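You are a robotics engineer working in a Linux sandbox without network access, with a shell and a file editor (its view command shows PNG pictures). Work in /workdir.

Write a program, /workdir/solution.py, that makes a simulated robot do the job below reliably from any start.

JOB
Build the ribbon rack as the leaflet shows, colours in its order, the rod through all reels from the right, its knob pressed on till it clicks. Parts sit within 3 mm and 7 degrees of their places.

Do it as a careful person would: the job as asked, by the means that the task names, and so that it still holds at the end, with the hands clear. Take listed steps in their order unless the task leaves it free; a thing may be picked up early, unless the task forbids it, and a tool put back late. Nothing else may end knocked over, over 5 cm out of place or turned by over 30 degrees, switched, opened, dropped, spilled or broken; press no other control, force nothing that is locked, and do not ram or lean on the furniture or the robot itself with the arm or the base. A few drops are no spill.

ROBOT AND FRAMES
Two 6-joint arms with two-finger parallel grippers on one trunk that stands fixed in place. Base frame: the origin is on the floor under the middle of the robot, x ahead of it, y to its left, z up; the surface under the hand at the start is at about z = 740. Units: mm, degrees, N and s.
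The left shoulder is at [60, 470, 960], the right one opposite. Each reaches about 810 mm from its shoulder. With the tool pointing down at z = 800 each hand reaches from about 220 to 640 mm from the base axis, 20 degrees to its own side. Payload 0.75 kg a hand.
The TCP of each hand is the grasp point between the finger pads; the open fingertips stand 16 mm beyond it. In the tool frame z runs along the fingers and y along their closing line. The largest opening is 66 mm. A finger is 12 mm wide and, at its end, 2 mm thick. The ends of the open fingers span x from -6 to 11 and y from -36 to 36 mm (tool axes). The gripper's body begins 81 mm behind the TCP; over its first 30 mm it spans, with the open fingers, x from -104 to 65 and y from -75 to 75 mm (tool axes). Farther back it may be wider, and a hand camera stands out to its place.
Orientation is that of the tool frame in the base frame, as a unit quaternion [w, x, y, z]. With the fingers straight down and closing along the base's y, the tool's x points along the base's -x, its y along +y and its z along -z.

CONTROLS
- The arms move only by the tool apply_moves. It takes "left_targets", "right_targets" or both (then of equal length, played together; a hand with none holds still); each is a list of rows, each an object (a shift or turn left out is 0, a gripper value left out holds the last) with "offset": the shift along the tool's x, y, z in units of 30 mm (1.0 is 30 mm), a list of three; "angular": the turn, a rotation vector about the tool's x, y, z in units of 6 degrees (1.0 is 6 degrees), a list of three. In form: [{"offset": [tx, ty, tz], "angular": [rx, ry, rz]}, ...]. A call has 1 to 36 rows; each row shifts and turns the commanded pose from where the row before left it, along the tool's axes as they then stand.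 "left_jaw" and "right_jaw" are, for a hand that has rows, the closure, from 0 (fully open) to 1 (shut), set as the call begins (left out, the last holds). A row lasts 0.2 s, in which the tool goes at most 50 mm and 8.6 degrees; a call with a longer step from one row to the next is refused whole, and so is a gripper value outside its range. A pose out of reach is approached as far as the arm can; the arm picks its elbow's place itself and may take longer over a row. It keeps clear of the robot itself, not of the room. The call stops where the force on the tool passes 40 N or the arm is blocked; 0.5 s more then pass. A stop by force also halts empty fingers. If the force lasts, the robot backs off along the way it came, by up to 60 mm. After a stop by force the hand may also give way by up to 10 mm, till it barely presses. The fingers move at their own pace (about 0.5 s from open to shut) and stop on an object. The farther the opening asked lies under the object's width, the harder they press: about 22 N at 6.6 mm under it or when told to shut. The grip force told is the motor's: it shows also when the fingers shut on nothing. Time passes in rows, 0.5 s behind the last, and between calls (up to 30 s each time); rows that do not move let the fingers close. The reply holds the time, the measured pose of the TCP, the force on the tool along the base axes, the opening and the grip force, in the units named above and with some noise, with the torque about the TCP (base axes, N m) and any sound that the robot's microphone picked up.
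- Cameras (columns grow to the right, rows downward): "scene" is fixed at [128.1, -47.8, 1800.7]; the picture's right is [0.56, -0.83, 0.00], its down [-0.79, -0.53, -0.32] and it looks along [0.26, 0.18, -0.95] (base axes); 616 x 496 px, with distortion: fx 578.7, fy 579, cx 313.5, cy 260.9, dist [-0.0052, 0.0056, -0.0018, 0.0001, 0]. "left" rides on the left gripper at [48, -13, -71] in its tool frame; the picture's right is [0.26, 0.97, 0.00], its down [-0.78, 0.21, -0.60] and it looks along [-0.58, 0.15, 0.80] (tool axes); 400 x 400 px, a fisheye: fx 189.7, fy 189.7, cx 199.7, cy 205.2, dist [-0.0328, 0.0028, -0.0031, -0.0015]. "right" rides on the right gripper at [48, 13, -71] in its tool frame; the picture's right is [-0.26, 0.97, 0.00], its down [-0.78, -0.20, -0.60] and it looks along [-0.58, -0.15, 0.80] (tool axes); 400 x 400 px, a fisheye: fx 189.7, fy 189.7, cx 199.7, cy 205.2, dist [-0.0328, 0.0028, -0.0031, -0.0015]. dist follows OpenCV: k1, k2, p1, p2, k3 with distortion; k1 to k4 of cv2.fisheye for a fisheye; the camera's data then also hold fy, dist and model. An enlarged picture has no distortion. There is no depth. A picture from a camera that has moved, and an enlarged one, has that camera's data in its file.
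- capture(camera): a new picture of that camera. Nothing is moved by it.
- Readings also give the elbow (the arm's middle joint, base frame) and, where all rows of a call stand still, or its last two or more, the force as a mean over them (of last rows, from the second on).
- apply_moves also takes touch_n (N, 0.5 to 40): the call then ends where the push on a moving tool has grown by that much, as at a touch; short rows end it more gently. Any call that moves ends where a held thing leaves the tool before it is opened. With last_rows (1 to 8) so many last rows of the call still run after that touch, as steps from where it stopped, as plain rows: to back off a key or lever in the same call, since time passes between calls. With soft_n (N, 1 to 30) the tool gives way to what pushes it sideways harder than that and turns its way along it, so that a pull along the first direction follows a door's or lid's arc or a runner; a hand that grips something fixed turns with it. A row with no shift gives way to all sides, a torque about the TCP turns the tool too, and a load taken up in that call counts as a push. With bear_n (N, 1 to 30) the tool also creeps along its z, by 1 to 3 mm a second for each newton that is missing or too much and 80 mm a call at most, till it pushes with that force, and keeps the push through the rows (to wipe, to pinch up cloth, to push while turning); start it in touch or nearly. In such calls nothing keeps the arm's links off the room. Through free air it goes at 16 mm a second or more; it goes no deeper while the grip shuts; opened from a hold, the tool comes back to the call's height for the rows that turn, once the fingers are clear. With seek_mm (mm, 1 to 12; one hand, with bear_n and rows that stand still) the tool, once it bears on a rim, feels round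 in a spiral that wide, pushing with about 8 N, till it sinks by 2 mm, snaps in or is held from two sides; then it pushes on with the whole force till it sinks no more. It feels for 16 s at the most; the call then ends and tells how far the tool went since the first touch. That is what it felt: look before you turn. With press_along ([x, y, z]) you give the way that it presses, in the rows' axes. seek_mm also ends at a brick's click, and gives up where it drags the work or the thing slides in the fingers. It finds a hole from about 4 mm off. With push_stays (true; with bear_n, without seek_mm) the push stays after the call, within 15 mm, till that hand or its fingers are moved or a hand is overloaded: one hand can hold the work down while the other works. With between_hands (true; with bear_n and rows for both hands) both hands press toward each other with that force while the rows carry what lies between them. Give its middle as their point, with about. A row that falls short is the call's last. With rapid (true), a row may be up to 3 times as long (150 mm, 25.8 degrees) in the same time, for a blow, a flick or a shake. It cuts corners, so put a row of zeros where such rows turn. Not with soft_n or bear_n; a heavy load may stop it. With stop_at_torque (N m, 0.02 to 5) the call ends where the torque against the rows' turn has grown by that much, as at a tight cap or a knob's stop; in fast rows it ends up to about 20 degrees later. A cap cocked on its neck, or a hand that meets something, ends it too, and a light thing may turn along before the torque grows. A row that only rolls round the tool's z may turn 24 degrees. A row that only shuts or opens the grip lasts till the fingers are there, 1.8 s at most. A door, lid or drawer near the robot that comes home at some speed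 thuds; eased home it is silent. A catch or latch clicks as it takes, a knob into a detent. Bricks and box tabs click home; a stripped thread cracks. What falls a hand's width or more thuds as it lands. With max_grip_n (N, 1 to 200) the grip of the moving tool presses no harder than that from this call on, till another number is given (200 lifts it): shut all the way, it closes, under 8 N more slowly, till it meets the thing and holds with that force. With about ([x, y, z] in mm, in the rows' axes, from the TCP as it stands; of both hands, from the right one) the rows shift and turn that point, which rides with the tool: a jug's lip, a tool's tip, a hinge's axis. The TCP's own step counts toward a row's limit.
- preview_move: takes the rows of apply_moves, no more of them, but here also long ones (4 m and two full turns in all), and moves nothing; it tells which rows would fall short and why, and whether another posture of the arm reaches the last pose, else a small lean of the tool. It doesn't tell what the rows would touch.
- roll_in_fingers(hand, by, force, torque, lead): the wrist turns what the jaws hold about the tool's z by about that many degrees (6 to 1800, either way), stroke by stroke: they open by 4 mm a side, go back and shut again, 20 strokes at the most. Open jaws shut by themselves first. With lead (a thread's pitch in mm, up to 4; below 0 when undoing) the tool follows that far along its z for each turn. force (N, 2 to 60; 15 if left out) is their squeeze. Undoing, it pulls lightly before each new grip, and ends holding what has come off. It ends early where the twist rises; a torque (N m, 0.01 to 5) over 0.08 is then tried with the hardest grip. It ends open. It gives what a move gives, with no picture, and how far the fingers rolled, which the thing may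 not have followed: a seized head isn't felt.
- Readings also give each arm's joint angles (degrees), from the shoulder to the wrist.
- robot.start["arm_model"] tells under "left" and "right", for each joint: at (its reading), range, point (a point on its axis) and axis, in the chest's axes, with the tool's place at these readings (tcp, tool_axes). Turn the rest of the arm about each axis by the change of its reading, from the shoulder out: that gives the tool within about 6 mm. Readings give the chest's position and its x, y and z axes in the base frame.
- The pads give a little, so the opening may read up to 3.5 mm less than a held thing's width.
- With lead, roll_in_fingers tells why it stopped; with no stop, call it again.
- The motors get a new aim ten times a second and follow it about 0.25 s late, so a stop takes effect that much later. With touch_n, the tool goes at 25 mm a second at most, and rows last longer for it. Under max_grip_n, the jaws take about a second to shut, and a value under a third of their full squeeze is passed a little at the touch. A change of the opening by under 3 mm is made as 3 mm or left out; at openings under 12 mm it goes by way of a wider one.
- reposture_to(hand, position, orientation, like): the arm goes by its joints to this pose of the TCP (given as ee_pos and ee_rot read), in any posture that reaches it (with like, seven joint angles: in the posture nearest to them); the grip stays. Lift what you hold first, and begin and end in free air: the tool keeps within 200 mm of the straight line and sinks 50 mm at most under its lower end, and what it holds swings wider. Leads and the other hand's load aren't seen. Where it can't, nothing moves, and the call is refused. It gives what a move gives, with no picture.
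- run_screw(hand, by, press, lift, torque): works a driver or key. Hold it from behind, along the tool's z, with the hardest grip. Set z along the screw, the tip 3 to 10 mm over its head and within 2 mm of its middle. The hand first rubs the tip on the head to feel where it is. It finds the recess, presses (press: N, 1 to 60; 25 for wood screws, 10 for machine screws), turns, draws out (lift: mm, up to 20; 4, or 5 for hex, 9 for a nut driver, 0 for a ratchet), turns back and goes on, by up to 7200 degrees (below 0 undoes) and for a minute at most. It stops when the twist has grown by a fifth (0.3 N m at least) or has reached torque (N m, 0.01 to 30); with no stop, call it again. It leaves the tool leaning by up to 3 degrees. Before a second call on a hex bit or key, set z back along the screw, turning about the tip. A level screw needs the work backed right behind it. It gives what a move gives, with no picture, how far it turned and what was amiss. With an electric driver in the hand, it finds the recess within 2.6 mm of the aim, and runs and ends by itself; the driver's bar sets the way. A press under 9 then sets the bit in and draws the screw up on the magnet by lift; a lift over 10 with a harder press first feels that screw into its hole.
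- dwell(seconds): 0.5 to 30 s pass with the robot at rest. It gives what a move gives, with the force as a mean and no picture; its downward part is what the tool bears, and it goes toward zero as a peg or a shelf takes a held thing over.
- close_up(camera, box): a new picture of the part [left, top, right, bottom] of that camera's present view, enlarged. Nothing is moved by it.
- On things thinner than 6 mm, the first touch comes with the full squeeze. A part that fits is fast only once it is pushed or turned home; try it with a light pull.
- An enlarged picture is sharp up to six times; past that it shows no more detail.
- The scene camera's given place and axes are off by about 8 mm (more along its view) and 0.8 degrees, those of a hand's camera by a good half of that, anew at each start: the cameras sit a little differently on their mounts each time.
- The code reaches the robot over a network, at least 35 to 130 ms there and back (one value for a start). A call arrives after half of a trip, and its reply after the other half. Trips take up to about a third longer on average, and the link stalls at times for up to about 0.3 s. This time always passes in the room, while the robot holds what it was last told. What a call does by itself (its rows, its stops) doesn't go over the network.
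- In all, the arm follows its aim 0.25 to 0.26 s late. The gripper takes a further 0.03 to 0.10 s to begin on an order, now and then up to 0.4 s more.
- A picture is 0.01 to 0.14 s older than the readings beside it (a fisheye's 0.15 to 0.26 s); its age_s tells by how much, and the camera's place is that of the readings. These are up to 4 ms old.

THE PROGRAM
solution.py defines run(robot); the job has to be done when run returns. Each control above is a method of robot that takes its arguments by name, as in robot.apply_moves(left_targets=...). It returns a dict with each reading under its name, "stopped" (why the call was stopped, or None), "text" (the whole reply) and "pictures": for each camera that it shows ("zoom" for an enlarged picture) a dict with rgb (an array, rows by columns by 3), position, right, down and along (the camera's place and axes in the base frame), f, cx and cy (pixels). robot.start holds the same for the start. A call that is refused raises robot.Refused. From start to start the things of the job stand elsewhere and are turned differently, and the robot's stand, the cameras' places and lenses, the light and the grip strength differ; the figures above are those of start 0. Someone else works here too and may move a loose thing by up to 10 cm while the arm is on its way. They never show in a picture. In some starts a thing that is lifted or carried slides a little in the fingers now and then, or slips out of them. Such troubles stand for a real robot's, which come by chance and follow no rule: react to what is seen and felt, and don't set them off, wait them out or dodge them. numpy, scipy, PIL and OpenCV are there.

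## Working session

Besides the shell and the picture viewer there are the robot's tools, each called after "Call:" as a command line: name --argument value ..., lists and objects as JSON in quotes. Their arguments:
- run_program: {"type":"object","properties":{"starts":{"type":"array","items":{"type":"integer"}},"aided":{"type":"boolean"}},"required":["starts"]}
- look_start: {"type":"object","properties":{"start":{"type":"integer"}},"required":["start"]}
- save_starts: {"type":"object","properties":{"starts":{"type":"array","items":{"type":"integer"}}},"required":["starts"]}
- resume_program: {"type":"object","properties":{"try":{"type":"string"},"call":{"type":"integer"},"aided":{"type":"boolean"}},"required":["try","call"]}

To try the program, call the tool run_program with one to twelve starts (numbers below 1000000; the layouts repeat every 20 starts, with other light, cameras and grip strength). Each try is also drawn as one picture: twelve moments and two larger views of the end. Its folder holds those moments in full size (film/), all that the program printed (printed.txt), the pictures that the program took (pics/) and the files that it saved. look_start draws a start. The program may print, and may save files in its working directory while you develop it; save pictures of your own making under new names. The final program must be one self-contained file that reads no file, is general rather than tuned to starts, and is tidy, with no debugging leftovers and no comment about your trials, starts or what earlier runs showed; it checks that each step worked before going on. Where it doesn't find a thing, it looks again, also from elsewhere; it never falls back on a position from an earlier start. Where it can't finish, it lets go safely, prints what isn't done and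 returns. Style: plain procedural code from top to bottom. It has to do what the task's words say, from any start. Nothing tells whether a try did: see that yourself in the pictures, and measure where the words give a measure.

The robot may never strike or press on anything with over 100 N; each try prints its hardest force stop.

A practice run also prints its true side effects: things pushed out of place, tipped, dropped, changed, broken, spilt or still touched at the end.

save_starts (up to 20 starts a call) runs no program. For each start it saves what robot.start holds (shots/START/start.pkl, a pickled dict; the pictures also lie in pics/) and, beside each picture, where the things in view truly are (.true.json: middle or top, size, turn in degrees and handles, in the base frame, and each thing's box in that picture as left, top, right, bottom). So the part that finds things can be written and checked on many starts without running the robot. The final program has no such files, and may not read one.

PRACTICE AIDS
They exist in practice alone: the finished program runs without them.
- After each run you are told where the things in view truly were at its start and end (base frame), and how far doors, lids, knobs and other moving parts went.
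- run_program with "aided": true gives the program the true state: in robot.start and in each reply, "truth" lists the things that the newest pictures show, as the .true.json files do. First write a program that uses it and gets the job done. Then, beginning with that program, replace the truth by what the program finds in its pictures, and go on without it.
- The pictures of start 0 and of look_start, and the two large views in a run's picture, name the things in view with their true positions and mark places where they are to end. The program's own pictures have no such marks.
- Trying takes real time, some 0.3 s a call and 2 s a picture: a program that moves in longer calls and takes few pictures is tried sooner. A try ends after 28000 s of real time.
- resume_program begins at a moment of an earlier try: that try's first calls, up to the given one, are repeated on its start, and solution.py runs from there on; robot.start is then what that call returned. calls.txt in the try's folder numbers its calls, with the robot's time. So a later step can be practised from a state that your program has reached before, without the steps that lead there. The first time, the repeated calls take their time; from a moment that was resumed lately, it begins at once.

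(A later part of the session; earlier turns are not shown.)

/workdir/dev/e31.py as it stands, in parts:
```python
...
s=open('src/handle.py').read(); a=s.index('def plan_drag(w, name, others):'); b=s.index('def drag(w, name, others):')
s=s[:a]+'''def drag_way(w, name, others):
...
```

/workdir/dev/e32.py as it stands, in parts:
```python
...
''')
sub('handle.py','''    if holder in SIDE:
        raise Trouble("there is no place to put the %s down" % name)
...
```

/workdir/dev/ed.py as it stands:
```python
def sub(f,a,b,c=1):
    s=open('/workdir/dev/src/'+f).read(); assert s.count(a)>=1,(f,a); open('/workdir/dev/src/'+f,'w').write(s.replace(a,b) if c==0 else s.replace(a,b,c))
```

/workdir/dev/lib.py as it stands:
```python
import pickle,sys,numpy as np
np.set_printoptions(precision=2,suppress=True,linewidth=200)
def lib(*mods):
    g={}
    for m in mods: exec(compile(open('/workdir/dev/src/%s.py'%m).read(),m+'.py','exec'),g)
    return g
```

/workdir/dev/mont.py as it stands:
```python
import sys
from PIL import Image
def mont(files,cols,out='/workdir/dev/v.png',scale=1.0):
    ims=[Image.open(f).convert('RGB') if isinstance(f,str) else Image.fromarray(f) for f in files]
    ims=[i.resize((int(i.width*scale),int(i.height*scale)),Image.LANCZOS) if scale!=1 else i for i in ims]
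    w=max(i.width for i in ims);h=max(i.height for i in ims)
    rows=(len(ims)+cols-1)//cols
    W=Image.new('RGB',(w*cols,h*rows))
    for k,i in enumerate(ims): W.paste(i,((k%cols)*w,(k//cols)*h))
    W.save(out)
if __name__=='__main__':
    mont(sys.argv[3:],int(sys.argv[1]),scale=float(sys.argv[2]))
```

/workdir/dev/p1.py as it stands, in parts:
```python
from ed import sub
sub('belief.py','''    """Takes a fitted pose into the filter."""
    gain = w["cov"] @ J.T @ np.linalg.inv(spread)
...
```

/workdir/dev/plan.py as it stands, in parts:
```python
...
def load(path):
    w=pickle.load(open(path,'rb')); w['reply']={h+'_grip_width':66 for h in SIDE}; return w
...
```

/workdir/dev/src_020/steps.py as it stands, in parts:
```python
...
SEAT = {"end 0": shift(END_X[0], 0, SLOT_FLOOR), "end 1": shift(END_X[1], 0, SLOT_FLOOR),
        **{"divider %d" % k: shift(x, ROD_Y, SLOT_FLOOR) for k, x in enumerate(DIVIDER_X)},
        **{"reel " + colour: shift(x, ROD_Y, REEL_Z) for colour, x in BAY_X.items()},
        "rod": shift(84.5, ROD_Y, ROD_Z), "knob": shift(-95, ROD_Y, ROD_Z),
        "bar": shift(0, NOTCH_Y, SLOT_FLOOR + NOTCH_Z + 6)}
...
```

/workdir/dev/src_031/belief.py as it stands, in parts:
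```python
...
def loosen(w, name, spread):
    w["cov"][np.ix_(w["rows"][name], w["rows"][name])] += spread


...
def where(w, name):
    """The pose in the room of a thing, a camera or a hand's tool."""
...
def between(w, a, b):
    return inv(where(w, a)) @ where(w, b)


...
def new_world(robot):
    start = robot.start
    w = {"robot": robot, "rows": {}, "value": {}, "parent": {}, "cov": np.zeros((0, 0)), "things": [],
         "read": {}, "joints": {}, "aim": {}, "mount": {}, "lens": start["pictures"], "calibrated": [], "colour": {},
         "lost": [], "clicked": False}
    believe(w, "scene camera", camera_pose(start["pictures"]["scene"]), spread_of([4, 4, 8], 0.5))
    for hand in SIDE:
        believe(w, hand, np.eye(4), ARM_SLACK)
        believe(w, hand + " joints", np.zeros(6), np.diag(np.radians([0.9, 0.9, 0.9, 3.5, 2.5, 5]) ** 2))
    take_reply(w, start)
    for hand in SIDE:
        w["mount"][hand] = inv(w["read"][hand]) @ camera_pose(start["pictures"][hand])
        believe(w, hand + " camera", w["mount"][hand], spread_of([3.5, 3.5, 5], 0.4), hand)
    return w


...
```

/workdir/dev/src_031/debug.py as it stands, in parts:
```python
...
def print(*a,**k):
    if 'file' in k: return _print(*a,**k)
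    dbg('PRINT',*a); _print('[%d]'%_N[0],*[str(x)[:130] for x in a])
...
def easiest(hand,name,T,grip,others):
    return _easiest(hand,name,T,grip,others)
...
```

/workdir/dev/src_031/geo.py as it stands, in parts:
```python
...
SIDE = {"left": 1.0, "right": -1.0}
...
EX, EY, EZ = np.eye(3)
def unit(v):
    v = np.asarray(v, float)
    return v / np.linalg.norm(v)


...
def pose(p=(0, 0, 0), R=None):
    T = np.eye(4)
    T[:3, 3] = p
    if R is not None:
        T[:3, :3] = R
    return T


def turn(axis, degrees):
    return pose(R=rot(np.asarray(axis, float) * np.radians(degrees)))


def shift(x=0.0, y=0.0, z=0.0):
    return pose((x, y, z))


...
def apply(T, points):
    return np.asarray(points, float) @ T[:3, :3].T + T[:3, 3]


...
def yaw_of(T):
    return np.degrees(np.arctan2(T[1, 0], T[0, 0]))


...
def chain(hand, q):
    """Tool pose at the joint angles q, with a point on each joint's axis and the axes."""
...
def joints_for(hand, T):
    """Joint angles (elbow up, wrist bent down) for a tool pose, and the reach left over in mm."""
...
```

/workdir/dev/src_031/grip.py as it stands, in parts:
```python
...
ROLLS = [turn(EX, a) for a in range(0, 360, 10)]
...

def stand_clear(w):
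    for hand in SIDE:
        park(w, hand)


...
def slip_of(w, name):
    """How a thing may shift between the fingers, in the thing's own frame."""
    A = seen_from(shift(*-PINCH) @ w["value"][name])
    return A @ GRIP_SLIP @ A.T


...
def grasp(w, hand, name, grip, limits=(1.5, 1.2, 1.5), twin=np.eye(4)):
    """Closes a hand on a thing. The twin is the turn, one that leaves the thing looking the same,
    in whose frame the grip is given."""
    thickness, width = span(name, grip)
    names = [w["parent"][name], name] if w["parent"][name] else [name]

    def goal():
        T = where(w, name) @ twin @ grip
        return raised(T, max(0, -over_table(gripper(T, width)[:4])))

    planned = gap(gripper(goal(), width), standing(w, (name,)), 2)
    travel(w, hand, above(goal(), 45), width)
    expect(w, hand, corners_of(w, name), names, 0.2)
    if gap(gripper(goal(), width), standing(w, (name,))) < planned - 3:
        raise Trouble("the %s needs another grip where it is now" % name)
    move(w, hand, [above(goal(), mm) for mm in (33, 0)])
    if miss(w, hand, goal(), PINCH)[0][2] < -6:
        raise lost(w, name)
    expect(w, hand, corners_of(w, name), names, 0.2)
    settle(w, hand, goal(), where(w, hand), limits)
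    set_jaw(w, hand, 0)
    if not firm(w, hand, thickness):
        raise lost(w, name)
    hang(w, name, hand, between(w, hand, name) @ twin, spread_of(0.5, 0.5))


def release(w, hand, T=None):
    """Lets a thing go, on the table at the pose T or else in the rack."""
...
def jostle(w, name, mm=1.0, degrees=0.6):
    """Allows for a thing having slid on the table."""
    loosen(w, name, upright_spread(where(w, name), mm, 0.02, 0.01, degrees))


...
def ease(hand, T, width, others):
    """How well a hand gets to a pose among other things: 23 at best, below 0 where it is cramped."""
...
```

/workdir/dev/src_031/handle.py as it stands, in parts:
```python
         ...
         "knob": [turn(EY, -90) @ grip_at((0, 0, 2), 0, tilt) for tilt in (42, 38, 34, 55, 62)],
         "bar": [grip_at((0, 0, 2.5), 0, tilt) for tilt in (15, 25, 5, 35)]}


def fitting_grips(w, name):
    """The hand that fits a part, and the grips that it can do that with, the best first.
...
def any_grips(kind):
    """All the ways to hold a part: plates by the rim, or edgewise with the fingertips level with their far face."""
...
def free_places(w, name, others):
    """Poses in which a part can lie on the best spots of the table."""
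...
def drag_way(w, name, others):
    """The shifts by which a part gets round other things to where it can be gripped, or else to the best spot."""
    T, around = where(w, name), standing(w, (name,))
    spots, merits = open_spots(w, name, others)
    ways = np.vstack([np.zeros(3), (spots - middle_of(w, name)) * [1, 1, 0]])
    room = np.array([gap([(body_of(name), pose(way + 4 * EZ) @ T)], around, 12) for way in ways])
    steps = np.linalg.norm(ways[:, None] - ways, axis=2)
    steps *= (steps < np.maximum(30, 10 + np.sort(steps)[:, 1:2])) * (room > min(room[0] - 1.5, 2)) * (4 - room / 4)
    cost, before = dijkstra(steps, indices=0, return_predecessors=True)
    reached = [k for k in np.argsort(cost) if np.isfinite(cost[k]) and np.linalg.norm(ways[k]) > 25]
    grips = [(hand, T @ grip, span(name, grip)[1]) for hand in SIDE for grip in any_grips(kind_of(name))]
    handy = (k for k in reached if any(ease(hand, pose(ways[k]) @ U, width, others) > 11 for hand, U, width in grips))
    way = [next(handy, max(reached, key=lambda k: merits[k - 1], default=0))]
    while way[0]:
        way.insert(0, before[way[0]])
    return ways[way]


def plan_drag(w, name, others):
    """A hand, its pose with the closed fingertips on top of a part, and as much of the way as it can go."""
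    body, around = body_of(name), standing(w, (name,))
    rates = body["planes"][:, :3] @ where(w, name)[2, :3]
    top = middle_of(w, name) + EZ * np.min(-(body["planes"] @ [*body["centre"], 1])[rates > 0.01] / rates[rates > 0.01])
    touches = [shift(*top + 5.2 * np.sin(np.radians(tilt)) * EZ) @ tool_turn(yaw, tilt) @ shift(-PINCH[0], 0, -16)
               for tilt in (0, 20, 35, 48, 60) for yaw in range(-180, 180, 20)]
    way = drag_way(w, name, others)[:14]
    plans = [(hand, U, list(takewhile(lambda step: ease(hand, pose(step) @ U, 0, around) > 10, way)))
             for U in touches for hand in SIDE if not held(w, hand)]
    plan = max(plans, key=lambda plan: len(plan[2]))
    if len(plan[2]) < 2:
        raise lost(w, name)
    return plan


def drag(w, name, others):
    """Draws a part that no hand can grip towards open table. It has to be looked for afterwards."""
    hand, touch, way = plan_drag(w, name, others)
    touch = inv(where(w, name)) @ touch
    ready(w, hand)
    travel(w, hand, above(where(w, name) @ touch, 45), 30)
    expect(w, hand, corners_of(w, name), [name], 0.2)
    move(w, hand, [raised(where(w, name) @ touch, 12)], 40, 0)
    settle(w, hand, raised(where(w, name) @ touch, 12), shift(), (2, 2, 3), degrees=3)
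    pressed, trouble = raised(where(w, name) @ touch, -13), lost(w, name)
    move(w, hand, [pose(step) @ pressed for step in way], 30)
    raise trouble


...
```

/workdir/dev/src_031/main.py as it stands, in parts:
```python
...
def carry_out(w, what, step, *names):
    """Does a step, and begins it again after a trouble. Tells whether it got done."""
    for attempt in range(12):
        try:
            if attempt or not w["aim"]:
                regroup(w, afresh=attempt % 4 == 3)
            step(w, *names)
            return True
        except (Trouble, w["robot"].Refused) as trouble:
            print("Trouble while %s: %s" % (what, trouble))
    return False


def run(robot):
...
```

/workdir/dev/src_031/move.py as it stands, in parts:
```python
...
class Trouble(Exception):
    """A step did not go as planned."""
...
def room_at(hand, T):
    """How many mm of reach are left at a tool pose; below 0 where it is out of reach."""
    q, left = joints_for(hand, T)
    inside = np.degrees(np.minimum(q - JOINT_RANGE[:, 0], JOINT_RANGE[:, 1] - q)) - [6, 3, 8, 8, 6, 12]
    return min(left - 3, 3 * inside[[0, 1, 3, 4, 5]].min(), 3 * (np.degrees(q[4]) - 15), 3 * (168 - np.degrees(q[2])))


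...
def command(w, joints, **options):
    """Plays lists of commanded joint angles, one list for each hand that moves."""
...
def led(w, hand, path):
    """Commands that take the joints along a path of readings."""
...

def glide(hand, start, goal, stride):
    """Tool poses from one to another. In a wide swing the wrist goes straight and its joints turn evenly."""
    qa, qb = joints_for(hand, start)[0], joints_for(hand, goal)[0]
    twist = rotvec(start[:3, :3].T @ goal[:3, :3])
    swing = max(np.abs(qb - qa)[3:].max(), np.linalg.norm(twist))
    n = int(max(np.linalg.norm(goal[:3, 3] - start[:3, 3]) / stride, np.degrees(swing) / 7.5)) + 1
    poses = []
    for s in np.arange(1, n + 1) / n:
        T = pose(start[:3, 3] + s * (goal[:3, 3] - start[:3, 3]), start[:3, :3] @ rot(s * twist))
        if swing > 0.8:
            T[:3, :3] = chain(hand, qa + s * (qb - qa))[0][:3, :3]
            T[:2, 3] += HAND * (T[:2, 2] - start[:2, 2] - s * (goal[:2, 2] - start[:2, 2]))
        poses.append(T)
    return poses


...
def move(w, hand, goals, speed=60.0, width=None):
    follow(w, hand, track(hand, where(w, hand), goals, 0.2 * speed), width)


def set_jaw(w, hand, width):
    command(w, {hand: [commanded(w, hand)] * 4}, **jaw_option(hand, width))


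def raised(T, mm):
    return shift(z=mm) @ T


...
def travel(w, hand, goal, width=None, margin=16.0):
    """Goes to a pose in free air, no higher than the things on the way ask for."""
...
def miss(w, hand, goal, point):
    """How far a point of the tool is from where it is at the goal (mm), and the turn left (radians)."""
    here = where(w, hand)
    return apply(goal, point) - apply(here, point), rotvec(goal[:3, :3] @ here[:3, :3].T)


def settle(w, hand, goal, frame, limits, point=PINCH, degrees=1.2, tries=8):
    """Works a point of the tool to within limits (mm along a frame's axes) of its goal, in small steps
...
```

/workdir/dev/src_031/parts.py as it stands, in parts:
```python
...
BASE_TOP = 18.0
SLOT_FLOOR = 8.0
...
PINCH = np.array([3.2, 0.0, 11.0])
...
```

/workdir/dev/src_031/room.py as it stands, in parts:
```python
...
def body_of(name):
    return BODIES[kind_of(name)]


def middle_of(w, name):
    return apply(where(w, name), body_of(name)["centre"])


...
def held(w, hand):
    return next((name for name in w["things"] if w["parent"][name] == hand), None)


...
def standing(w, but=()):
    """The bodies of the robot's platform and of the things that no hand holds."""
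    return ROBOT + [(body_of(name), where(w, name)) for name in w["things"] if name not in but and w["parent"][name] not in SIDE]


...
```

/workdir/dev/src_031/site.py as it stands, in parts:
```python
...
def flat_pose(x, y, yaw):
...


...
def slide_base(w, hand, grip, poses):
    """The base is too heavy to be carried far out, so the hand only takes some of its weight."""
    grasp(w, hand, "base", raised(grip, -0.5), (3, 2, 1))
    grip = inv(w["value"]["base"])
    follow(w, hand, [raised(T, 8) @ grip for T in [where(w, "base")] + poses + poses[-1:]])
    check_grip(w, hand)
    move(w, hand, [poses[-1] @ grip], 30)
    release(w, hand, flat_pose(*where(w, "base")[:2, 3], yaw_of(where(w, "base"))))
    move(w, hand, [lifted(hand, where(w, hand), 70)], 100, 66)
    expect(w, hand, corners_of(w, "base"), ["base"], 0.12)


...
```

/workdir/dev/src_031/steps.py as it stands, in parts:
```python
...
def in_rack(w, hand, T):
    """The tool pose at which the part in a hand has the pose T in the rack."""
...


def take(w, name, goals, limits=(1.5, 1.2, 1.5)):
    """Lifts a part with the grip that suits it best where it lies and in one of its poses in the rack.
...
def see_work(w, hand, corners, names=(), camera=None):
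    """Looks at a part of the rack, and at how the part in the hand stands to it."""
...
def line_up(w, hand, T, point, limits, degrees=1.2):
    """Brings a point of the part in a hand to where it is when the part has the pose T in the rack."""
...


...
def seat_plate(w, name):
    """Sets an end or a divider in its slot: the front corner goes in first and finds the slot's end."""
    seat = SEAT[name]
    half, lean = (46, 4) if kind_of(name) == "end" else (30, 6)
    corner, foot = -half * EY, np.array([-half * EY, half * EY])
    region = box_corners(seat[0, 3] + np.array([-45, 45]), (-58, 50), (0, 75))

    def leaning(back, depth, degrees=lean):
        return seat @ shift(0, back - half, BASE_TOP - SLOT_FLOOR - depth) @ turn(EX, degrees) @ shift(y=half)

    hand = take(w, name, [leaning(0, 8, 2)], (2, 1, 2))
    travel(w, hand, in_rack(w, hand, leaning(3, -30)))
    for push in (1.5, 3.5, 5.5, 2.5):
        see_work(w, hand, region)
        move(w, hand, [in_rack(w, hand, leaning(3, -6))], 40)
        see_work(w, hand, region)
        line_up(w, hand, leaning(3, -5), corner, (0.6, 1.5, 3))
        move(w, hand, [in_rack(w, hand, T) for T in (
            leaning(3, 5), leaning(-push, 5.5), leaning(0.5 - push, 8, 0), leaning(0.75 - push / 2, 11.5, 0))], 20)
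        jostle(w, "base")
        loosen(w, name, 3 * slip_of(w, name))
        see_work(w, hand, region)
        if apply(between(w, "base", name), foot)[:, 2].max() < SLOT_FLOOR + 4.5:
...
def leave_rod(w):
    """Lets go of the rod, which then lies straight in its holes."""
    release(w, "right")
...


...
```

```bash
cd /workdir/dev; python3 lg.py 031_start140 745 850 | cut -c1-200 | grep -v "match" | head -90; sed -n 150,368p src/steps.py
```

```text
745 FOUND rod [400.5 -235.7 753.8] yaw -94.2 up [-0.0 -0. 1.]
746 TRUE rod (([-0.4, -1.8, 0.8]), [407.0, -151.0, 755.0], -173.0, 88)
746 STEP threading the rod
747 GRASP right rod ease 3.9 z [-0.3 0.3 -0.9] y [-0.9 0.0 0.3]
748 travel right at [420.7 -249.1 807.2] miss [-1.5 2.3 -0.5] room 98 w 42.0 3.9s
750 move right at [404.8 -245. 766.9] miss [-1.1 -0.0 -2.4] F [1.2, -0.8, 5.3] w 41.6
759 settle right False 8 from [-0.8 0.4 2.8] [-0.0 -0.2 -0.1] to [-0.4 1.0 2.7] [-0.0 0.4 -0.2]
760 STOPPED stopped in row 1 (right hand): the force on the tool passed its limit at 40 N (the readings are from after the stop); the commanded pose is no
761 PRINT Trouble while threading the rod: stopped in row 1 (right hand): the force on the tool passed its limit at 40 N (the readings are from after the 
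761 REGROUP False
764 move right at [421.5 -248.7 811.6] miss [1.0 0.3 0.1] F [0.0, -0.1, -1.4] w 32.5
764 STEP threading the rod
764 SHIFT rod right to [438.4 -168.0 752.0] up [0.0 0. 1.] tool z [-0.1 0.1 -0.9] 0.8s
764 GRASP right rod ease 23.0 z [-0.0 -0.1 -0.9] y [1. -0.0 -0.0]
765 travel right at [403.4 -195. 810.] miss [0.7 2.4 0.9] room 73 w 22.4 8.4s
767 move right at [404. -193.8 765.1] miss [-0.4 1.2 0.6] F [0.7, -0.1, 1.0] w 22.4
768 settle right True 0 from [0.6 -0.3 -0.6] [-0.0 0.1 0.0] to [0.6 -0.3 -0.6] [-0.0 0.1 0.0]
769 jaw right 0 6.6 32.8
770 move right at [404.2 -192.6 792.9] miss [-0.3 0.0 1.5] F [0.8, -0.5, -2.4] w 6.6
772 travel right at [457.6 -206.4 783.9] miss [2.7 0.1 1.3] room 84 w 6.6 14.2s
774 move right at [460.7 -207.7 768.2] miss [-0.2 0.9 -0.6] F [-1.3, -1.1, 0.3] w 6.6
774 settle right True 0 from [-0.2 0.9 -0.6] [0.1 -0.0 -0.0] to [-0.2 0.9 -0.6] [0.1 -0.0 -0.0]
775 move right at [462. -207. 760.7] miss [-1.6 0.1 -1.6] F [-0.2, -0.8, 4.3] w 6.6
776 jaw right 22 21.3 0.0
777 move right at [459.6 -207.7 804.5] miss [1.4 0.6 1.4] F [0.3, 0.8, -2.9] w 21.3
779 GRASP right rod ease 23.0 z [0.2 -0.3 -0.9] y [0.8 0.5 0.]
780 travel right at [427.8 -164.3 807.1] miss [-0.1 -0.2 1.6] room 81 w 41.6 9.1s
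782 move right at [425.7 -168.8 762.] miss [3.1 2.1 1.7] F [-2.0, -3.2, 1.0] w 41.6
787 settle right True 4 from [-1.6 4.0 -2.3] [-0.8 0.4 0.4] to [0.6 -0.3 -1.4] [0.1 -0.0 -0.2]
788 jaw right 0 22.0 33.5
789 move right at [430. -168. 791.6] miss [0.0 -0.0 1.7] F [1.1, 1.4, -3.2] w 22.0
790 travel right at [390.9 -248.3 813.3] miss [-0.8 1.3 -0.7] room 50 w 22.0 13.9s
792 travel left at [371. -35. 909.2] miss [-0.3 -2.4 4.8] room 23 w 66.1 18.6s
793 WORK rod [217.2 -1.7 8.1 -0.1 -1.0 0.2]
794 move right at [394.9 -226.2 802.3] miss [0.4 0.8 0.6] F [-2.2, -1.3, 0.3] w 22.0
795 WORK rod [194.6 -1.0 -2.2 -0.2 -0.0 -0.4]
796 travel left at [355.9 -36.8 904.6] miss [-0.3 -0.5 0.7] room 60 w 66.1 11.9s
797 WORK rod [192.1 1.0 -1.8 -0.1 -2.3 -0.2]
801 settle right True 4 from [-1.7 -1.8 9.3] [0.1 2.3 0.2] to [-1.1 -0.9 -0.1] [0.1 -0.1 0.0]
802 move right at [398.7 -206.7 803.5] miss [-0.4 0.7 0.1] F [-2.4, -1.9, 0.5] w 22.0
803 WORK rod [172.8 0.2 0.2 -0.2 0.4 0.2]
804 move right at [402.3 -191.6 802.8] miss [-1.0 0.9 0.1] F [-3.3, -1.2, 1.6] w 22.0
805 WORK rod [157.6 1.0 -0.5 -0.0 0.6 0.5]
806 travel left at [395.8 175.6 904.] miss [0.4 -0.6 1.9] room 25 w 66.1 11.0s
808 move right at [407.4 -166.4 804.4] miss [-0.7 1.7 -0.3] F [-2.7, -2.2, 0.7] w 22.0
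810 move right at [414. -136.3 803.7] miss [-0.6 1.8 0.0] F [-2.6, -2.9, 0.0] w 22.0
812 move right at [419.9 -106.3 803.8] miss [-1.1 2.5 0.2] F [-3.6, -2.3, -0.5] w 22.0
814 move right at [425.5 -75.1 803.2] miss [-1.7 2.1 1.1] F [-3.4, -3.0, 0.0] w 22.0
816 move right at [432.6 -40.8 803.7] miss [-2.4 5.1 1.5] F [-1.7, -4.9, 0.6] w 22.0
820 settle right True 2 from [-7.0 0. -0.] [0. 0. 0.] to [0.0 0.0 -0.3] [-0.2 -0.5 -0.1]
821 STEP pressing the knob on
822 GRASP left knob ease 23.0 z [-0.2 -0.6 -0.7] y [0.9 -0.3 -0.]
823 travel left at [261.9 -104.9 833.1] miss [-0.0 8.5 -26.4] room 62 w 44.1 24.5s
825 move left at [262.2 -96.8 762.4] miss [0.3 -0.3 -0.5] F [-1.8, 2.1, 1.8] w 44.1
826 settle left True 0 from [0.7 -0.5 -0.5] [-0.1 0.1 -0.3] to [0.7 -0.5 -0.5] [-0.1 0.1 -0.3]
827 jaw left 0 22.8 33.3
828 move left at [260.4 -94.7 782.5] miss [2.9 -3.3 9.5] F [2.3, -6.3, -7.2] w 22.8
829 STOPPED stopped in row 5 (left hand): the arm was blocked; the commanded pose is now the measured one
829 REFUSED reposture_to it found no way there; nothing moved
829 PRINT Trouble while pressing the knob on: stopped in row 5 (left hand): the arm was blocked; the commanded pose is now the measured one
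829 REGROUP False
829 REFUSED reposture_to it found no way there; nothing moved
830 move left at [252.8 -85.1 839.4] miss [4.4 2.6 -3.1] F [-0.9, 0.0, -3.8] w 22.8
832 jaw right 42 42.0 0.1
833 move right at [438.2 -35.8 852.4] miss [-1.6 1.3 1.9] F [1.4, 0.7, -2.4] w 52.1
833 STEP pressing the knob on
833 INJECT knob row 13 of 31
835 TEXT ['heard: thud', 'stops so far: 2, the hardest at 40 N']
837 PRINT Trouble while pressing the knob on: injected drop
837 REGROUP False
838 PRINT Trouble while pressing the knob on: the knob has slipped out of the fingers
838 REGROUP True
841 move right at [439.1 -32.1 906.8] miss [-1.9 -0.5 0.3] F [-0.5, -0.3, -2.6] w 61.9
841 FIND knob
842 travel left at [214.1 529.7 1060.8] miss [0.9 0.3 -0.7] room 76 w 65.8 5.1s
843 travel right at [215.5 -529.3 1056.5] miss [-0.4 -0.7 3.4] room 76 w 66.1 6.3s
844 likely 57 22472 [(0.31, [215.0, 80.0, 750.0], -5), (0.31, [220.0, 80.0, 750.0], -5), (0.31, [215.0, 80.0, 750.0], 0)] 0.7s
844 likely 134 89 [(0.35, [215.0, 85.0, 755.0], 127), (0.35, [215.0, 80.0, 754.0], -122), (0.33, [215.0, 85.0, 755.0], -80)] 0.4s
844 likely 134 89 [(0.08, [490.0, 15.0, 771.0], -122), (0.07, [490.0, 10.0, 771.0], -122), (0.07, [490.0, 10.0, 771.0], 127)] 0.4s
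844 likely 134 61 [(0.24, [210.0, 95.0, 754.0], 119), (0.23, [210.0, 95.0, 755.0], -55), (0.22, [210.0, 95.0, 753.0], -123)] 0.3s
844 likely 134 89 [(0.07, [505.0, 70.0, 771.0], -32), (0.07, [505.0, 80.0, 771.0], -80), (0.07, [510.0, 85.0, 770.0], -32)] 0.4s
847 travel left at [113.4 81.1 889.7] miss [1.1 1.9 -0.1] room 121 w 65.8 7.2s
849 travel left at [212.1 529.6 1060.3] miss [2.9 0.3 -0.3] room 76 w 65.8 6.5s


def threaded(w):
    """Whether the rod is in the rack or through it."""
    x, y, z = apply(between(w, "base", "rod"), np.outer([1, 0.5, 0], ROD_TIP)).T
    return -125 < x[0] < 92 and x[2] - x[0] > 0.9 * ROD_LENGTH and np.hypot(y - ROD_Y, z - ROD_Z).min() < 14


def hold_rod(w):
    """Takes hold of the head of the rod, which is in the rack."""
    if held(w, "right") != "rod":
        ready(w, "right")
        grip = GRIPS["rod"][0]
        grasp(w, "right", "rod", grip, twin=easiest("right", "rod", where(w, "rod"), grip, standing(w, ("rod",)))[1])


def leave_rod(w):
    """Lets go of the rod, which then lies straight in its holes."""
    release(w, "right")
    hang(w, "rod", "base", shift(w["value"]["rod"][0, 3], ROD_Y, ROD_Z), spread_of([1.5, 0.6, 0.6], [0.01, 0.3, 0.3]))


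def pull_rod(w):
    """Draws the rod straight out of the rack."""
    hold_rod(w)
    move(w, "right", [carrying(w, "right", where(w, "rod") @ shift(112 - rod_tip(w)[0]))], 25)
    jostle(w, "base", 6, 2)


def draw_rod(w, mm):
    """Moves the rod, which is in the rack, to the right."""
    base = where(w, "base")
    settle(w, "right", pose(mm * base[:3, 0]) @ where(w, "right"), base, (0.5, 3, 3), degrees=3, tries=5)


def thread_rod(w, name):
    """Holds the rod by its head and feeds it through the rack from the right, a bay at a time."""
    hand = "right"
    if threaded(w):
        pull_rod(w)
    take(w, name, [SEAT[name] @ turn(EX, a) for a in (0, 15, -15)])
    seat = rolled(w, hand, SEAT[name], (215, 0, 10))

    def tip_at(x, dy=0.0, dz=0.0):
        return shift(x + ROD_LENGTH - seat[0, 3], dy, dz) @ seat

    def see_tip():
        rattle(w)
        see_work(w, hand, box_corners((0, rod_tip(w)[0] + 150), (-58, 58), (0, 84)), ["end 1"], "left")

    def feed(x, dy, dz):
        move(w, hand, [in_rack(w, hand, tip_at(x, dy, dz))], 20)
        see_tip()
        return rod_tip(w)[0] < x + 6

    travel(w, hand, in_rack(w, hand, tip_at(115, 0, 10)))
    base = where(w, "base")
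    mouth, entering = apply(base, (95, ROD_Y, ROD_Z)), gripper(in_rack(w, hand, tip_at(65)), 42)
    watch(w, "left", mouth, base[:3, :3] @ [-0.3, -0.1, -1], entering)
    see_tip()
    move(w, hand, [in_rack(w, hand, tip_at(93))], 30)
    see_tip()
    watch(w, "left", mouth, base[:3, :3] @ [-0.3, 1, -0.5], entering)
    for dy, dz in ((0, 0), (0, -2), (0, 2.5), (2.5, -1), (-2.5, -1), (0, -4)):
        see_tip()
        line_up(w, hand, tip_at(91, dy, dz), ROD_TIP, (3, 1, 1), 0.8)
        if feed(72, dy, dz) and feed(57, 0, min(dz, 0) - 0.5):
            break
        move(w, hand, [in_rack(w, hand, tip_at(93))], 30)
    else:
        raise Trouble("the rod does not find the first hole")
    watch(w, "left", apply(base, (-95, ROD_Y, ROD_Z)), base[:3, :3] @ [0.3, 1, -0.7])
    expect(w, "left", corners_of(w, "base"), ["base"])
    drift = np.zeros(2)
    for x in (31, 0, -31, -62, -100):
        for aside in ((0, 0.5), (0, 2.5), (2, 1), (-2, 1), (0, -2)):
            move(w, hand, [in_rack(w, hand, tip_at(x, *(aside - drift)))], 20)
            jostle(w, "base", 3, 1)
            expect(w, "left", corners_of(w, "base"), ["base"])
            if rod_tip(w)[0] < x + 7:
                drift += 0.7 * ((between(w, "base", name) - seat)[1:3, 3] - aside)
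                break
            move(w, hand, [in_rack(w, hand, tip_at(rod_tip(w)[0] + 10))], 20)
        else:
            raise Trouble("the rod does not get through")
    for _ in range(4):
        rattle(w)
        check_grip(w, hand)
        loosen(w, name, spread_of([2.5, 0.4, 0.4], 0.2))
        seen = look(w, "left", apply(where(w, "base"), box_corners((-110, -30), (-58, 58), (0, 84))), ["base", "end 0", name])
        short = (between(w, "base", name) - seat)[0, 3] if seen[-1] else 4
        if short < 1.5:
            return
        draw_rod(w, -0.5 - short)
    raise Trouble("the rod is not home")


STIFFNESS = np.array([1.35, 4.3, 4.1, 1.15, 2.1, 0.2])
MOST_LEAD = np.radians(7.1)


def squeeze(w, pushes, bias):
    """One step of pressing: each hand is kept at a pose and leads it by as much as its force takes.
    Tells whether the arms could press harder."""
    aims, spare = {}, True
    for hand, (goal, force) in pushes.items():
        q = reading_for(w, hand, goal)
        T, points, axes = chain(hand, q)
        lead = np.radians(np.cross(axes, apply(T, PINCH) - points) @ force / 1000 / STIFFNESS)
        bias[hand] = bias[hand] + 0.5 * (q - w["joints"][hand])
        share = min(1, MOST_LEAD / np.abs(lead + bias[hand] + q - w["joints"][hand]).max())
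        aims[hand] = [q + lead_of(hand, q)[0] + share * lead + bias[hand]] * 3
        spare = spare and share > 0.85
    try:
        command(w, aims)
    except Trouble:
        return False
    return spare


def press_knob(w, name):
    """Sets the knob on the rod's tip and presses it home against the right hand, which holds the rod's head."""
    hand = "left"
    region = box_corners((-130, -30), (-58, 58), (0, 84))
    if w["parent"][name] == "base":
        return
    take(w, name, [SEAT[name] @ R for R in ROLLS])
    hold_rod(w)
    seat = rolled(w, hand, SEAT[name], (-35, 0, 15))
    travel(w, hand, in_rack(w, hand, shift(-35, 0, 15) @ seat))
    for x in (-26, -19):
        see_work(w, hand, region, ["end 0", "rod"])
        move(w, hand, [in_rack(w, hand, shift(x) @ seat)], 30)
    see_work(w, hand, region, ["end 0", "rod"])
    line_up(w, hand, shift(-19) @ seat, 10 * EX, (2.5, 0.9, 0.9))
    move(w, hand, [in_rack(w, hand, shift(-2) @ seat)], 15)
    rattle(w)
    see_work(w, hand, region, ["end 0"])
    axis, holding = where(w, "base")[:3, 0], where(w, "right")
    bias, w["clicked"] = {h: np.zeros(6) for h in SIDE}, False
    for force in range(2, 29, 2):
        along = between(w, "base", name)[0, 3] - seat[0, 3]
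        pushes = {hand: (in_rack(w, hand, shift(along) @ seat), force * axis), "right": (holding, -force * axis)}
        if not squeeze(w, pushes, bias) or w["clicked"]:
            break
    if w["clicked"]:
        hang(w, name, "base", SEAT[name], spread_of(1, 1))
    command(w, {h: led(w, h, [w["joints"][h]] * 3) for h in SIDE})
    if held(w, hand):
        raise Trouble("the knob does not click home")
    set_jaw(w, hand, SPANS[name][1])
    move(w, hand, [where(w, hand) @ shift(z=-30)])


def offsets_along_rod(w):
    """Looks how far the knob and each of the reels are to the right of their places."""
    jostle(w, "base", 2, 0.7)
    rattle(w)
    for name in REELS:
        hang(w, name, "base", SEAT[name], spread_of([2, 0.7, 0.7], [0.01, 1.5, 1.5]))
    hang(w, "knob", "base", raised(SEAT["knob"], -0.5), spread_of([3, 0.4, 0.4], [0.01, 0.5, 0.5]))
    region = apply(where(w, "base"), box_corners((-110, 100), (-58, 58), (0, 84)))
    if not all(look(w, "left", region, ["base", "end 0", "knob", "end 1"] + REELS)[:3]):
        raise Trouble("the camera does not show the knob on the rack")
    return np.array([(between(w, "base", name) - SEAT[name])[0, 3] for name in ["knob"] + REELS])


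def centre_rod(w):
    """The rod drags the reels and tips the plates. It is run to the left stop, where all lie the same
    way, and then drawn back to the middle."""
    hold_rod(w)
    base = where(w, "base")
    watch(w, "left", apply(base, (-30, ROD_Y, ROD_Z)), base[:3, :3] @ [0.1, 1, -1.5])
    draw_rod(w, min(-0.6, -2.8 - offsets_along_rod(w)[0]))
    for _ in range(4):
        off = offsets_along_rod(w).mean()
        if abs(off) < 0.7:
            break
        draw_rod(w, -0.9 * off)
    leave_rod(w)
    move(w, "right", [where(w, "right") @ shift(z=-30)])
    if abs(offsets_along_rod(w).mean()) > 1.6:
        raise Trouble("the rod does not rest in the middle")


def lay_bar(w, name):
    """Lays the guide bar in the notches of the two ends."""
    hand = "right"
    region = box_corners((-100, 100), (-58, 20), (0, 100))
    seats = [SEAT[name] @ F for F in FLIPS]

    def see_bar():
        for camera in ("right", "left"):
            see_work(w, hand, region, ["end 0", "end 1"], camera)

    take(w, name, seats, (3, 1.2, 1.5))
    seat = max(seats, key=lambda T: room_at(hand, in_rack(w, hand, T)))
    travel(w, hand, in_rack(w, hand, raised(seat, 35)))
    base = where(w, "base")
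    watch(w, "left", apply(base, (-70, NOTCH_Y, 75)), base[:3, :3] @ [0.2, 1, -0.6], gripper(in_rack(w, hand, seat), 25), (170, 200))
    for _ in range(4):
        see_bar()
        move(w, hand, [in_rack(w, hand, raised(seat, 18))], 30)
        see_bar()
        line_up(w, hand, raised(seat, 18), np.zeros(3), (0.8, 0.7, 3), 0.8)
        move(w, hand, [in_rack(w, hand, raised(seat, 2))], 20)
        see_bar()
        if apply(between(w, "base", name), [80 * EX, -80 * EX])[:, 2].max() < seat[2, 3] + 7:
            break
        move(w, hand, [raised(where(w, hand), 25)], 40)
    else:
        raise Trouble("the bar does not go into its notches")
    line_up(w, hand, shift(-0.5, 0, 0.5) @ seat, np.zeros(3), (0.6, 3, 1.5), 3)
    release(w, hand)
    move(w, hand, [lifted(hand, where(w, hand), 50)])
    w["value"][name] = seat
    off = check_seat(w, "left", name, spread_of([2, 1, 2], [1, 1, 0.5]), region)
    if abs(off[0, 3] + 0.4) > 2 or apply(off, [80 * EX, -80 * EX])[:, 2].max() > 3:
        raise Trouble("the bar does not lie in its place")
```

```bash
cd /workdir/dev; cat > t_knob.py <<'E'
from lib import *
import glob,re
g=lib(*'geo shape parts fit belief room move grip'.split()); globals().update(g)
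for d in sorted(glob.glob('../runs/029_start*')+glob.glob('../runs/03[01]_start*')):
    L=open(d+'/log.txt').read()
    m=re.search(r'\[(\d+)\] STEP pressing the knob on\n(.*\n){0,4}?.*travel left.*miss (\[.*?\])',L)
    if not m: continue
    w=pickle.load(open(d+'/w_%s.pkl'%m.group(1),'rb'))
    T=where(w,'right'); J=np.vstack([chain('right',joints_for('right',T)[0])[1][1:4],T[:3,3]])
    arm=np.linspace(J[:-1],J[1:],10).reshape(-1,3); k=middle_of(w,'knob')
    print(d[8:],k,between(w,'base','knob')[:2,3],'%.0f'%np.linalg.norm((arm-k)[:,:2],axis=1).min(),m.group(3))
E
python3 t_knob.py
```

```text
029_start42 [350.55 243.79 749.72] [-235.    -94.64] 345 [ 1.87  0.13 -0.58]
029_start55 [343.85  35.79 749.67] [  15.24 -108.47] 142 [ 2.07 -1.05 -2.99]
029_start60 [290.56 123.32 749.7 ] [ -52.13 -173.47] 235 [-1.29 -0.28  0.82]
029_start65 [300.51 102.31 749.69] [ -83.31 -112.37] 216 [ 0.65 -0.68  0.15]
029_start71 [235.62 -96.   749.7 ] [  42.04 -102.31] 129 [ 2.16 -1.62 -0.85]
029_start73 [560.39 360.58 749.77] [-248.81  217.01] 400 [ 1.92 -0.41  0.2 ]
030_start100 [290.44 124.31 749.77] [ -43.55 -149.44] 211 [-0.85 -0.8  -2.57]
030_start101 [302.93 130.57 749.67] [-145.19  -56.53] 247 [ 0.52  0.9  -1.69]
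030_start102 [349.19 245.45 749.67] [-240.03  -77.53] 345 [ 0.9   0.42 -0.27]
030_start103 [258.08 104.09 749.67] [ -44.73 -195.67] 248 [ 0.48 -1.36 -1.2 ]
030_start104 [301.61   0.87 749.74] [  58.28 -138.17] 153 [-1.06  1.15 -0.08]
030_start105 [300.33 103.85 749.7 ] [ -72.77 -141.3 ] 226 [-0.89  0.21 -0.98]
030_start106 [362.77 243.74 749.81] [-260.31  -64.24] 362 [ 0.26 -0.63 -1.28]
030_start107 [258.68 341.9  749.73] [-372.66 -115.  ] 483 [-0.91  1.05 -2.48]
030_start108 [219.12 -84.31 749.7 ] [ 142.   -214.35] 191 [-1.43 -0.08 -4.78]
030_start109 [463.88 101.29 749.69] [-139.03   34.61] 234 [ 0.37 -1.99 -1.72]
030_start110 [329.04  21.02 749.66] [  31.15 -115.2 ] 142 [ 2.18 -1.96  1.13]
030_start111 [235.98 -95.47 749.67] [  37.86 -101.83] 129 [ 0.31 -0.14 -2.52]
031_start132 [315.4   33.48 749.67] [  16.88 -138.73] 166 [ 0.25 -1.6  -1.73]
031_start133 [601.04 322.45 749.71] [-201.48  257.51] 385 [-0.56 -2.03 -1.85]
031_start135 [346.41  35.86 749.7 ] [ 12.06 -91.53] 131 [ 0.19 -0.82 -3.62]
031_start136 [339.75 142.18 749.66] [-146.96  -34.38] 243 [ 0.39  0.5  -1.44]
031_start137 [304.33  40.78 749.8 ] [  34.61 -107.33] 132 [-0.55 -0.8  -1.99]
031_start140 [ 260.63 -101.52  749.78] [ 189.22 -147.01] 125 [ -0.06   8.51 -26.41]
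031_start142 [349.41 245.86 749.61] [-237.81  -87.25] 345 [0.88 0.43 1.06]
031_start143 [259.26 104.64 749.67] [ -42.58 -196.2 ] 250 [-0.51  0.25 -3.01]
```

```bash
cd /workdir/dev; cat > e40.py <<'E'
from ed import sub
sub('handle.py','''    """The shifts by which a part gets round other things to where it can be gripped, or else to the best spot."""''',
'''    """The shifts by which a part gets round other things to where it can be gripped, or else to the best spot.
    They go on beyond it by as much as the soft arm trails."""''')
sub('handle.py','''        way.insert(0, before[way[0]])
    return ways[way]
''','''        way.insert(0, before[way[0]])
    way = ways[way]
    return np.vstack([way] + [way[-1] + mm * unit(way[-1] - way[-2]) for mm in (12, 24) if len(way) > 1])
''')
sub('handle.py','''    way = drag_way(w, name, others)[:14]
    plans = [(hand, U, list(takewhile(lambda step: ease(hand, pose(step) @ U, 0, around) > 10, way)))
             for U in touches for hand in SIDE if not held(w, hand)]
''','''    way = drag_way(w, name, others)[:16]

    def passable(hand, T):
        return ease(hand, T, 0, around) > 10 and room_at(hand, raised(T, -DRAG_PRESS)) > 0

    plans = [(hand, U, list(takewhile(lambda step: passable(hand, pose(step) @ U), way)))
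             for U in touches for hand in SIDE if not held(w, hand)]
''')
sub('handle.py','raised(where(w, name) @ touch, -13)','raised(where(w, name) @ touch, -DRAG_PRESS)')
sub('handle.py','''for tilt in (15, 25, 5, 35)]}
''','''for tilt in (15, 25, 5, 35)]}
DRAG_PRESS = 13
''')
sub('steps.py','''    def leaning(back, depth, degrees=lean):
        return seat @ shift(0, back - half, BASE_TOP - SLOT_FLOOR - depth) @ turn(EX, degrees) @ shift(y=half)

    hand = take(w, name, [leaning(0, 8, 2)], (2, 1, 2))
    travel(w, hand, in_rack(w, hand, leaning(3, -30)))
    for push in (1.5, 3.5, 5.5, 2.5):
        see_work(w, hand, region)
        move(w, hand, [in_rack(w, hand, leaning(3, -6))], 40)
        see_work(w, hand, region)
        line_up(w, hand, leaning(3, -5), corner, (0.6, 1.5, 3))
        move(w, hand, [in_rack(w, hand, T) for T in (
            leaning(3, 5), leaning(-push, 5.5), leaning(0.5 - push, 8, 0), leaning(0.75 - push / 2, 11.5, 0))], 20)
        jostle(w, "base")
        loosen(w, name, 3 * slip_of(w, name))
''','''    def leaning(back, depth, degrees=lean, aside=0.0):
        return seat @ shift(0, back - half, BASE_TOP - SLOT_FLOOR - depth) @ turn(EX, degrees) @ shift(y=half)

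    hand = take(w, name, [leaning(0, 8, 2)], (2, 1, 2))
    travel(w, hand, in_rack(w, hand, leaning(5, -30)))
    for push, short in ((1.5, 0.3), (3.5, 0.8), (5.5, 1.3), (2.5, 0.3)):
        aside = shift(-short * SIDE[hand])
        see_work(w, hand, region)
        move(w, hand, [in_rack(w, hand, aside @ leaning(5, -6))], 40)
        see_work(w, hand, region)
        line_up(w, hand, aside @ leaning(5, -5), corner, (0.6, 1.5, 3))
        way = [in_rack(w, hand, T) for T in (
            aside @ leaning(5, 5), leaning(-push, 5.5), leaning(0.5 - push, 8, 0), leaning(0.75 - push / 2, 11.5, 0))]
        move(w, hand, way, 20)
        if miss(w, hand, way[-1], PINCH)[0][2] > -2:
            break
        jostle(w, "base")
        loosen(w, name, 3 * slip_of(w, name))
''')
sub('steps.py','def leaning(back, depth, degrees=lean, aside=0.0):','def leaning(back, depth, degrees=lean):')
sub('steps.py','''    """Sets an end or a divider in its slot: the front corner goes in first and finds the slot's end."""''',
'''    """Sets an end or a divider in its slot: the front corner goes in first and finds the slot's end.
    It is aimed a little short, since a soft arm that meets the rim slides outwards."""''')
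sub('site.py','''    move(w, hand, [poses[-1] @ grip], 30)
    release(w, hand, flat_pose(*where(w, "base")[:2, 3], yaw_of(where(w, "base"))))
''','''    reached = flat_pose(*where(w, "base")[:2, 3], yaw_of(where(w, "base")))
    move(w, hand, [reached @ grip], 30)
    release(w, hand, reached)
''')
sub('grip.py','''    settle(w, hand, goal(), where(w, hand), limits)
    set_jaw(w, hand, 0)
''','''    if not settle(w, hand, goal(), where(w, hand), limits):
        relax(w, [hand])
    set_jaw(w, hand, 0)
''')
sub('move.py','''def glide(hand, start, goal, stride):''','''def relax(w, hands):
    """Lets the hands stop pressing, where they are."""
    command(w, {hand: led(w, hand, [w["joints"][hand]] * 3) for hand in hands})


def glide(hand, start, goal, stride):''')
sub('steps.py','''    command(w, {h: led(w, h, [w["joints"][h]] * 3) for h in SIDE})
''','''    relax(w, SIDE)
''')
sub('steps.py','''[0.01, 0.3, 0.3]))


def pull_rod''','''[0.01, 0.3, 0.3]))
    move(w, "right", [where(w, "right") @ shift(z=-30)])


def pull_rod''')
sub('steps.py','''    leave_rod(w)
    move(w, "right", [where(w, "right") @ shift(z=-30)])
''','''    leave_rod(w)
''')
sub('steps.py','''        return
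    take(w, name, [SEAT[name] @ R for R in ROLLS])
''','''        return
    if held(w, "right") == "rod" and between(w, "base", name)[0, 3] > 80:
        leave_rod(w)
    take(w, name, [SEAT[name] @ R for R in ROLLS])
''')
sub('find.py','''            stand_clear(w)
    raise Trouble("no camera shows the " + name)''','''            stand_clear(w)
    w["vain searches"] += 1
    raise Trouble("no camera shows the " + name)''')
sub('belief.py','''"lost": [], "clicked": False}''','''"lost": [], "vain searches": 0, "clicked": False}''')
sub('main.py','''            print("Trouble while %s: %s" % (what, trouble))
    return False''','''            print("Trouble while %s: %s" % (what, trouble))
            if w["vain searches"] > 2:
                break
    return False''')
E
python3 e40.py; ./b.sh debug; python3 lint.py; python3 smoke.py; python3 t_drag3.py 031_start139/w_325:divider_2 031_start134/w_207:divider_1 031_start139/w_213:divider_2
```

```text
shadows run in load_world
unused globals ['_stepwrap', '_truth', 'load_world', 'seat_plate', 'seat_reel', 'z']
smoke ok
031_start139/w_325
  plan None 1s
   [ 400.24 -164.66  742.2 ] right [-0. -0. -1.] [-39.37 -29.84  -0.  ] 2s
  plan None 4s
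   [ 360.87 -194.5   742.2 ] right [-0. -0. -1.] [-40.59  28.19  -0.  ] 5s
  plan None 4s
   [ 320.29 -166.31  742.2 ] right [-0. -0. -1.] [ 63.71 -13.69   0.  ] 5s
  plan None 4s
   [ 384.  -180.   742.2] right [-0. -0. -1.] [ 30.99 -38.74  -0.  ] 5s
031_start134/w_207
  plan None 1s
   [559.34  17.27 740.01] right [ 0.37  0.64 -0.67] [ -76.31 -194.24    0.  ] 7s
  plan ('right', array([ 500., -100.,  740.]), array([0., 0., 1.])) 2s
031_start139/w_213
  plan None 1s
   [555.28 -52.57 742.35] right [ 0.17  0.3  -0.94] [-59.28  -7.43   0.  ] 2s
  plan None 4s
   [496.   -60.   742.35] right [ 0.17  0.3  -0.94] [ 40.97 -36.97   0.  ] 5s
  plan None 4s
   [536.97 -96.97 742.35] right [ 0.32  0.12 -0.94] [-31.21 -42.35  -0.  ] 5s
  plan None 4s
   [ 505.76 -139.32  742.35] right [-0. -0. -1.] [ 27.85 -40.45  -0.  ] 5s
```

```bash
cd /workdir/dev; cat > t_tmp.py <<'E'
from lib import *
g=lib(*'geo shape parts fit belief room move grip find handle site steps'.split()); globals().update(g)
w=pickle.load(open('../runs/031_start139/w_325.pkl','rb')); name='divider 2'
w['value'][name]=pose([-80,-2,0])@w['value'][name]
others=standing(w,(name,)); fitter,grips=fitting_grips(w,name); print(fitter)
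for hand in SIDE:
  for k,grip in enumerate(any_grips('divider')):
    e,tw=easiest(hand,name,where(w,name),grip,others)
    if e>-5: print(hand,k,e)
places=free_places(w,name,others); print(len(places), sorted({(round(middle_of(w,name)[2]),*np.round(apply(T,body_of(name)['centre'])[:2]).tolist()) for T in places}))
print('handy',[(np.round(T[:3,3]).tolist(),round(yaw_of(T))) for T in places if any(easiest(fitter,name,T,gr,others)[0]>15 for gr in grips)])
print([(n,np.round(middle_of(w,n)).tolist()) for n in w['things']])
E
python3 t_tmp.py; python3 t_map.py 031_start139/w_325:divider_2
```

```text
left
right 64 14.122286440151942
right 65 14.121549160209629
right 66 14.122286440151944
right 67 14.121549160209629
504 [(742, 360.0, -460.0), (742, 400.0, -380.0), (742, 400.0, -300.0), (742, 400.0, -220.0), (742, 460.0, -420.0), (742, 460.0, -340.0), (742, 460.0, -260.0), (742, 520.0, -460.0), (742, 520.0, -380.0), (742, 520.0, -300.0), (742, 520.0, -200.0), (742, 580.0, -420.0), (742, 580.0, -340.0), (742, 580.0, -240.0)]
handy []
[('leaflet', [676.0, 105.0, 879.0]), ('stand', [456.0, 242.0, 749.0]), ('divider 3', [483.0, 295.0, 783.0]), ('cradle', [262.0, 293.0, 746.0]), ('rest', [254.0, -301.0, 748.0]), ('rod', [282.0, -284.0, 760.0]), ('bar', [599.0, 38.0, 779.0]), ('knob', [307.0, 51.0, 750.0]), ('reel 2', [272.0, 185.0, 778.0]), ('reel 0', [267.0, 239.0, 778.0]), ('reel 4', [262.0, 293.0, 778.0]), ('reel 3', [256.0, 347.0, 778.0]), ('reel 1', [251.0, 400.0, 778.0]), ('base', [405.0, -18.0, 749.0]), ('end 1', [385.0, -95.0, 786.0]), ('end 0', [425.0, 60.0, 787.0]), ('divider 0', [427.0, 25.0, 785.0]), ('divider 1', [419.0, -5.0, 785.0]), ('divider 2', [320.0, -167.0, 742.0])]
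```

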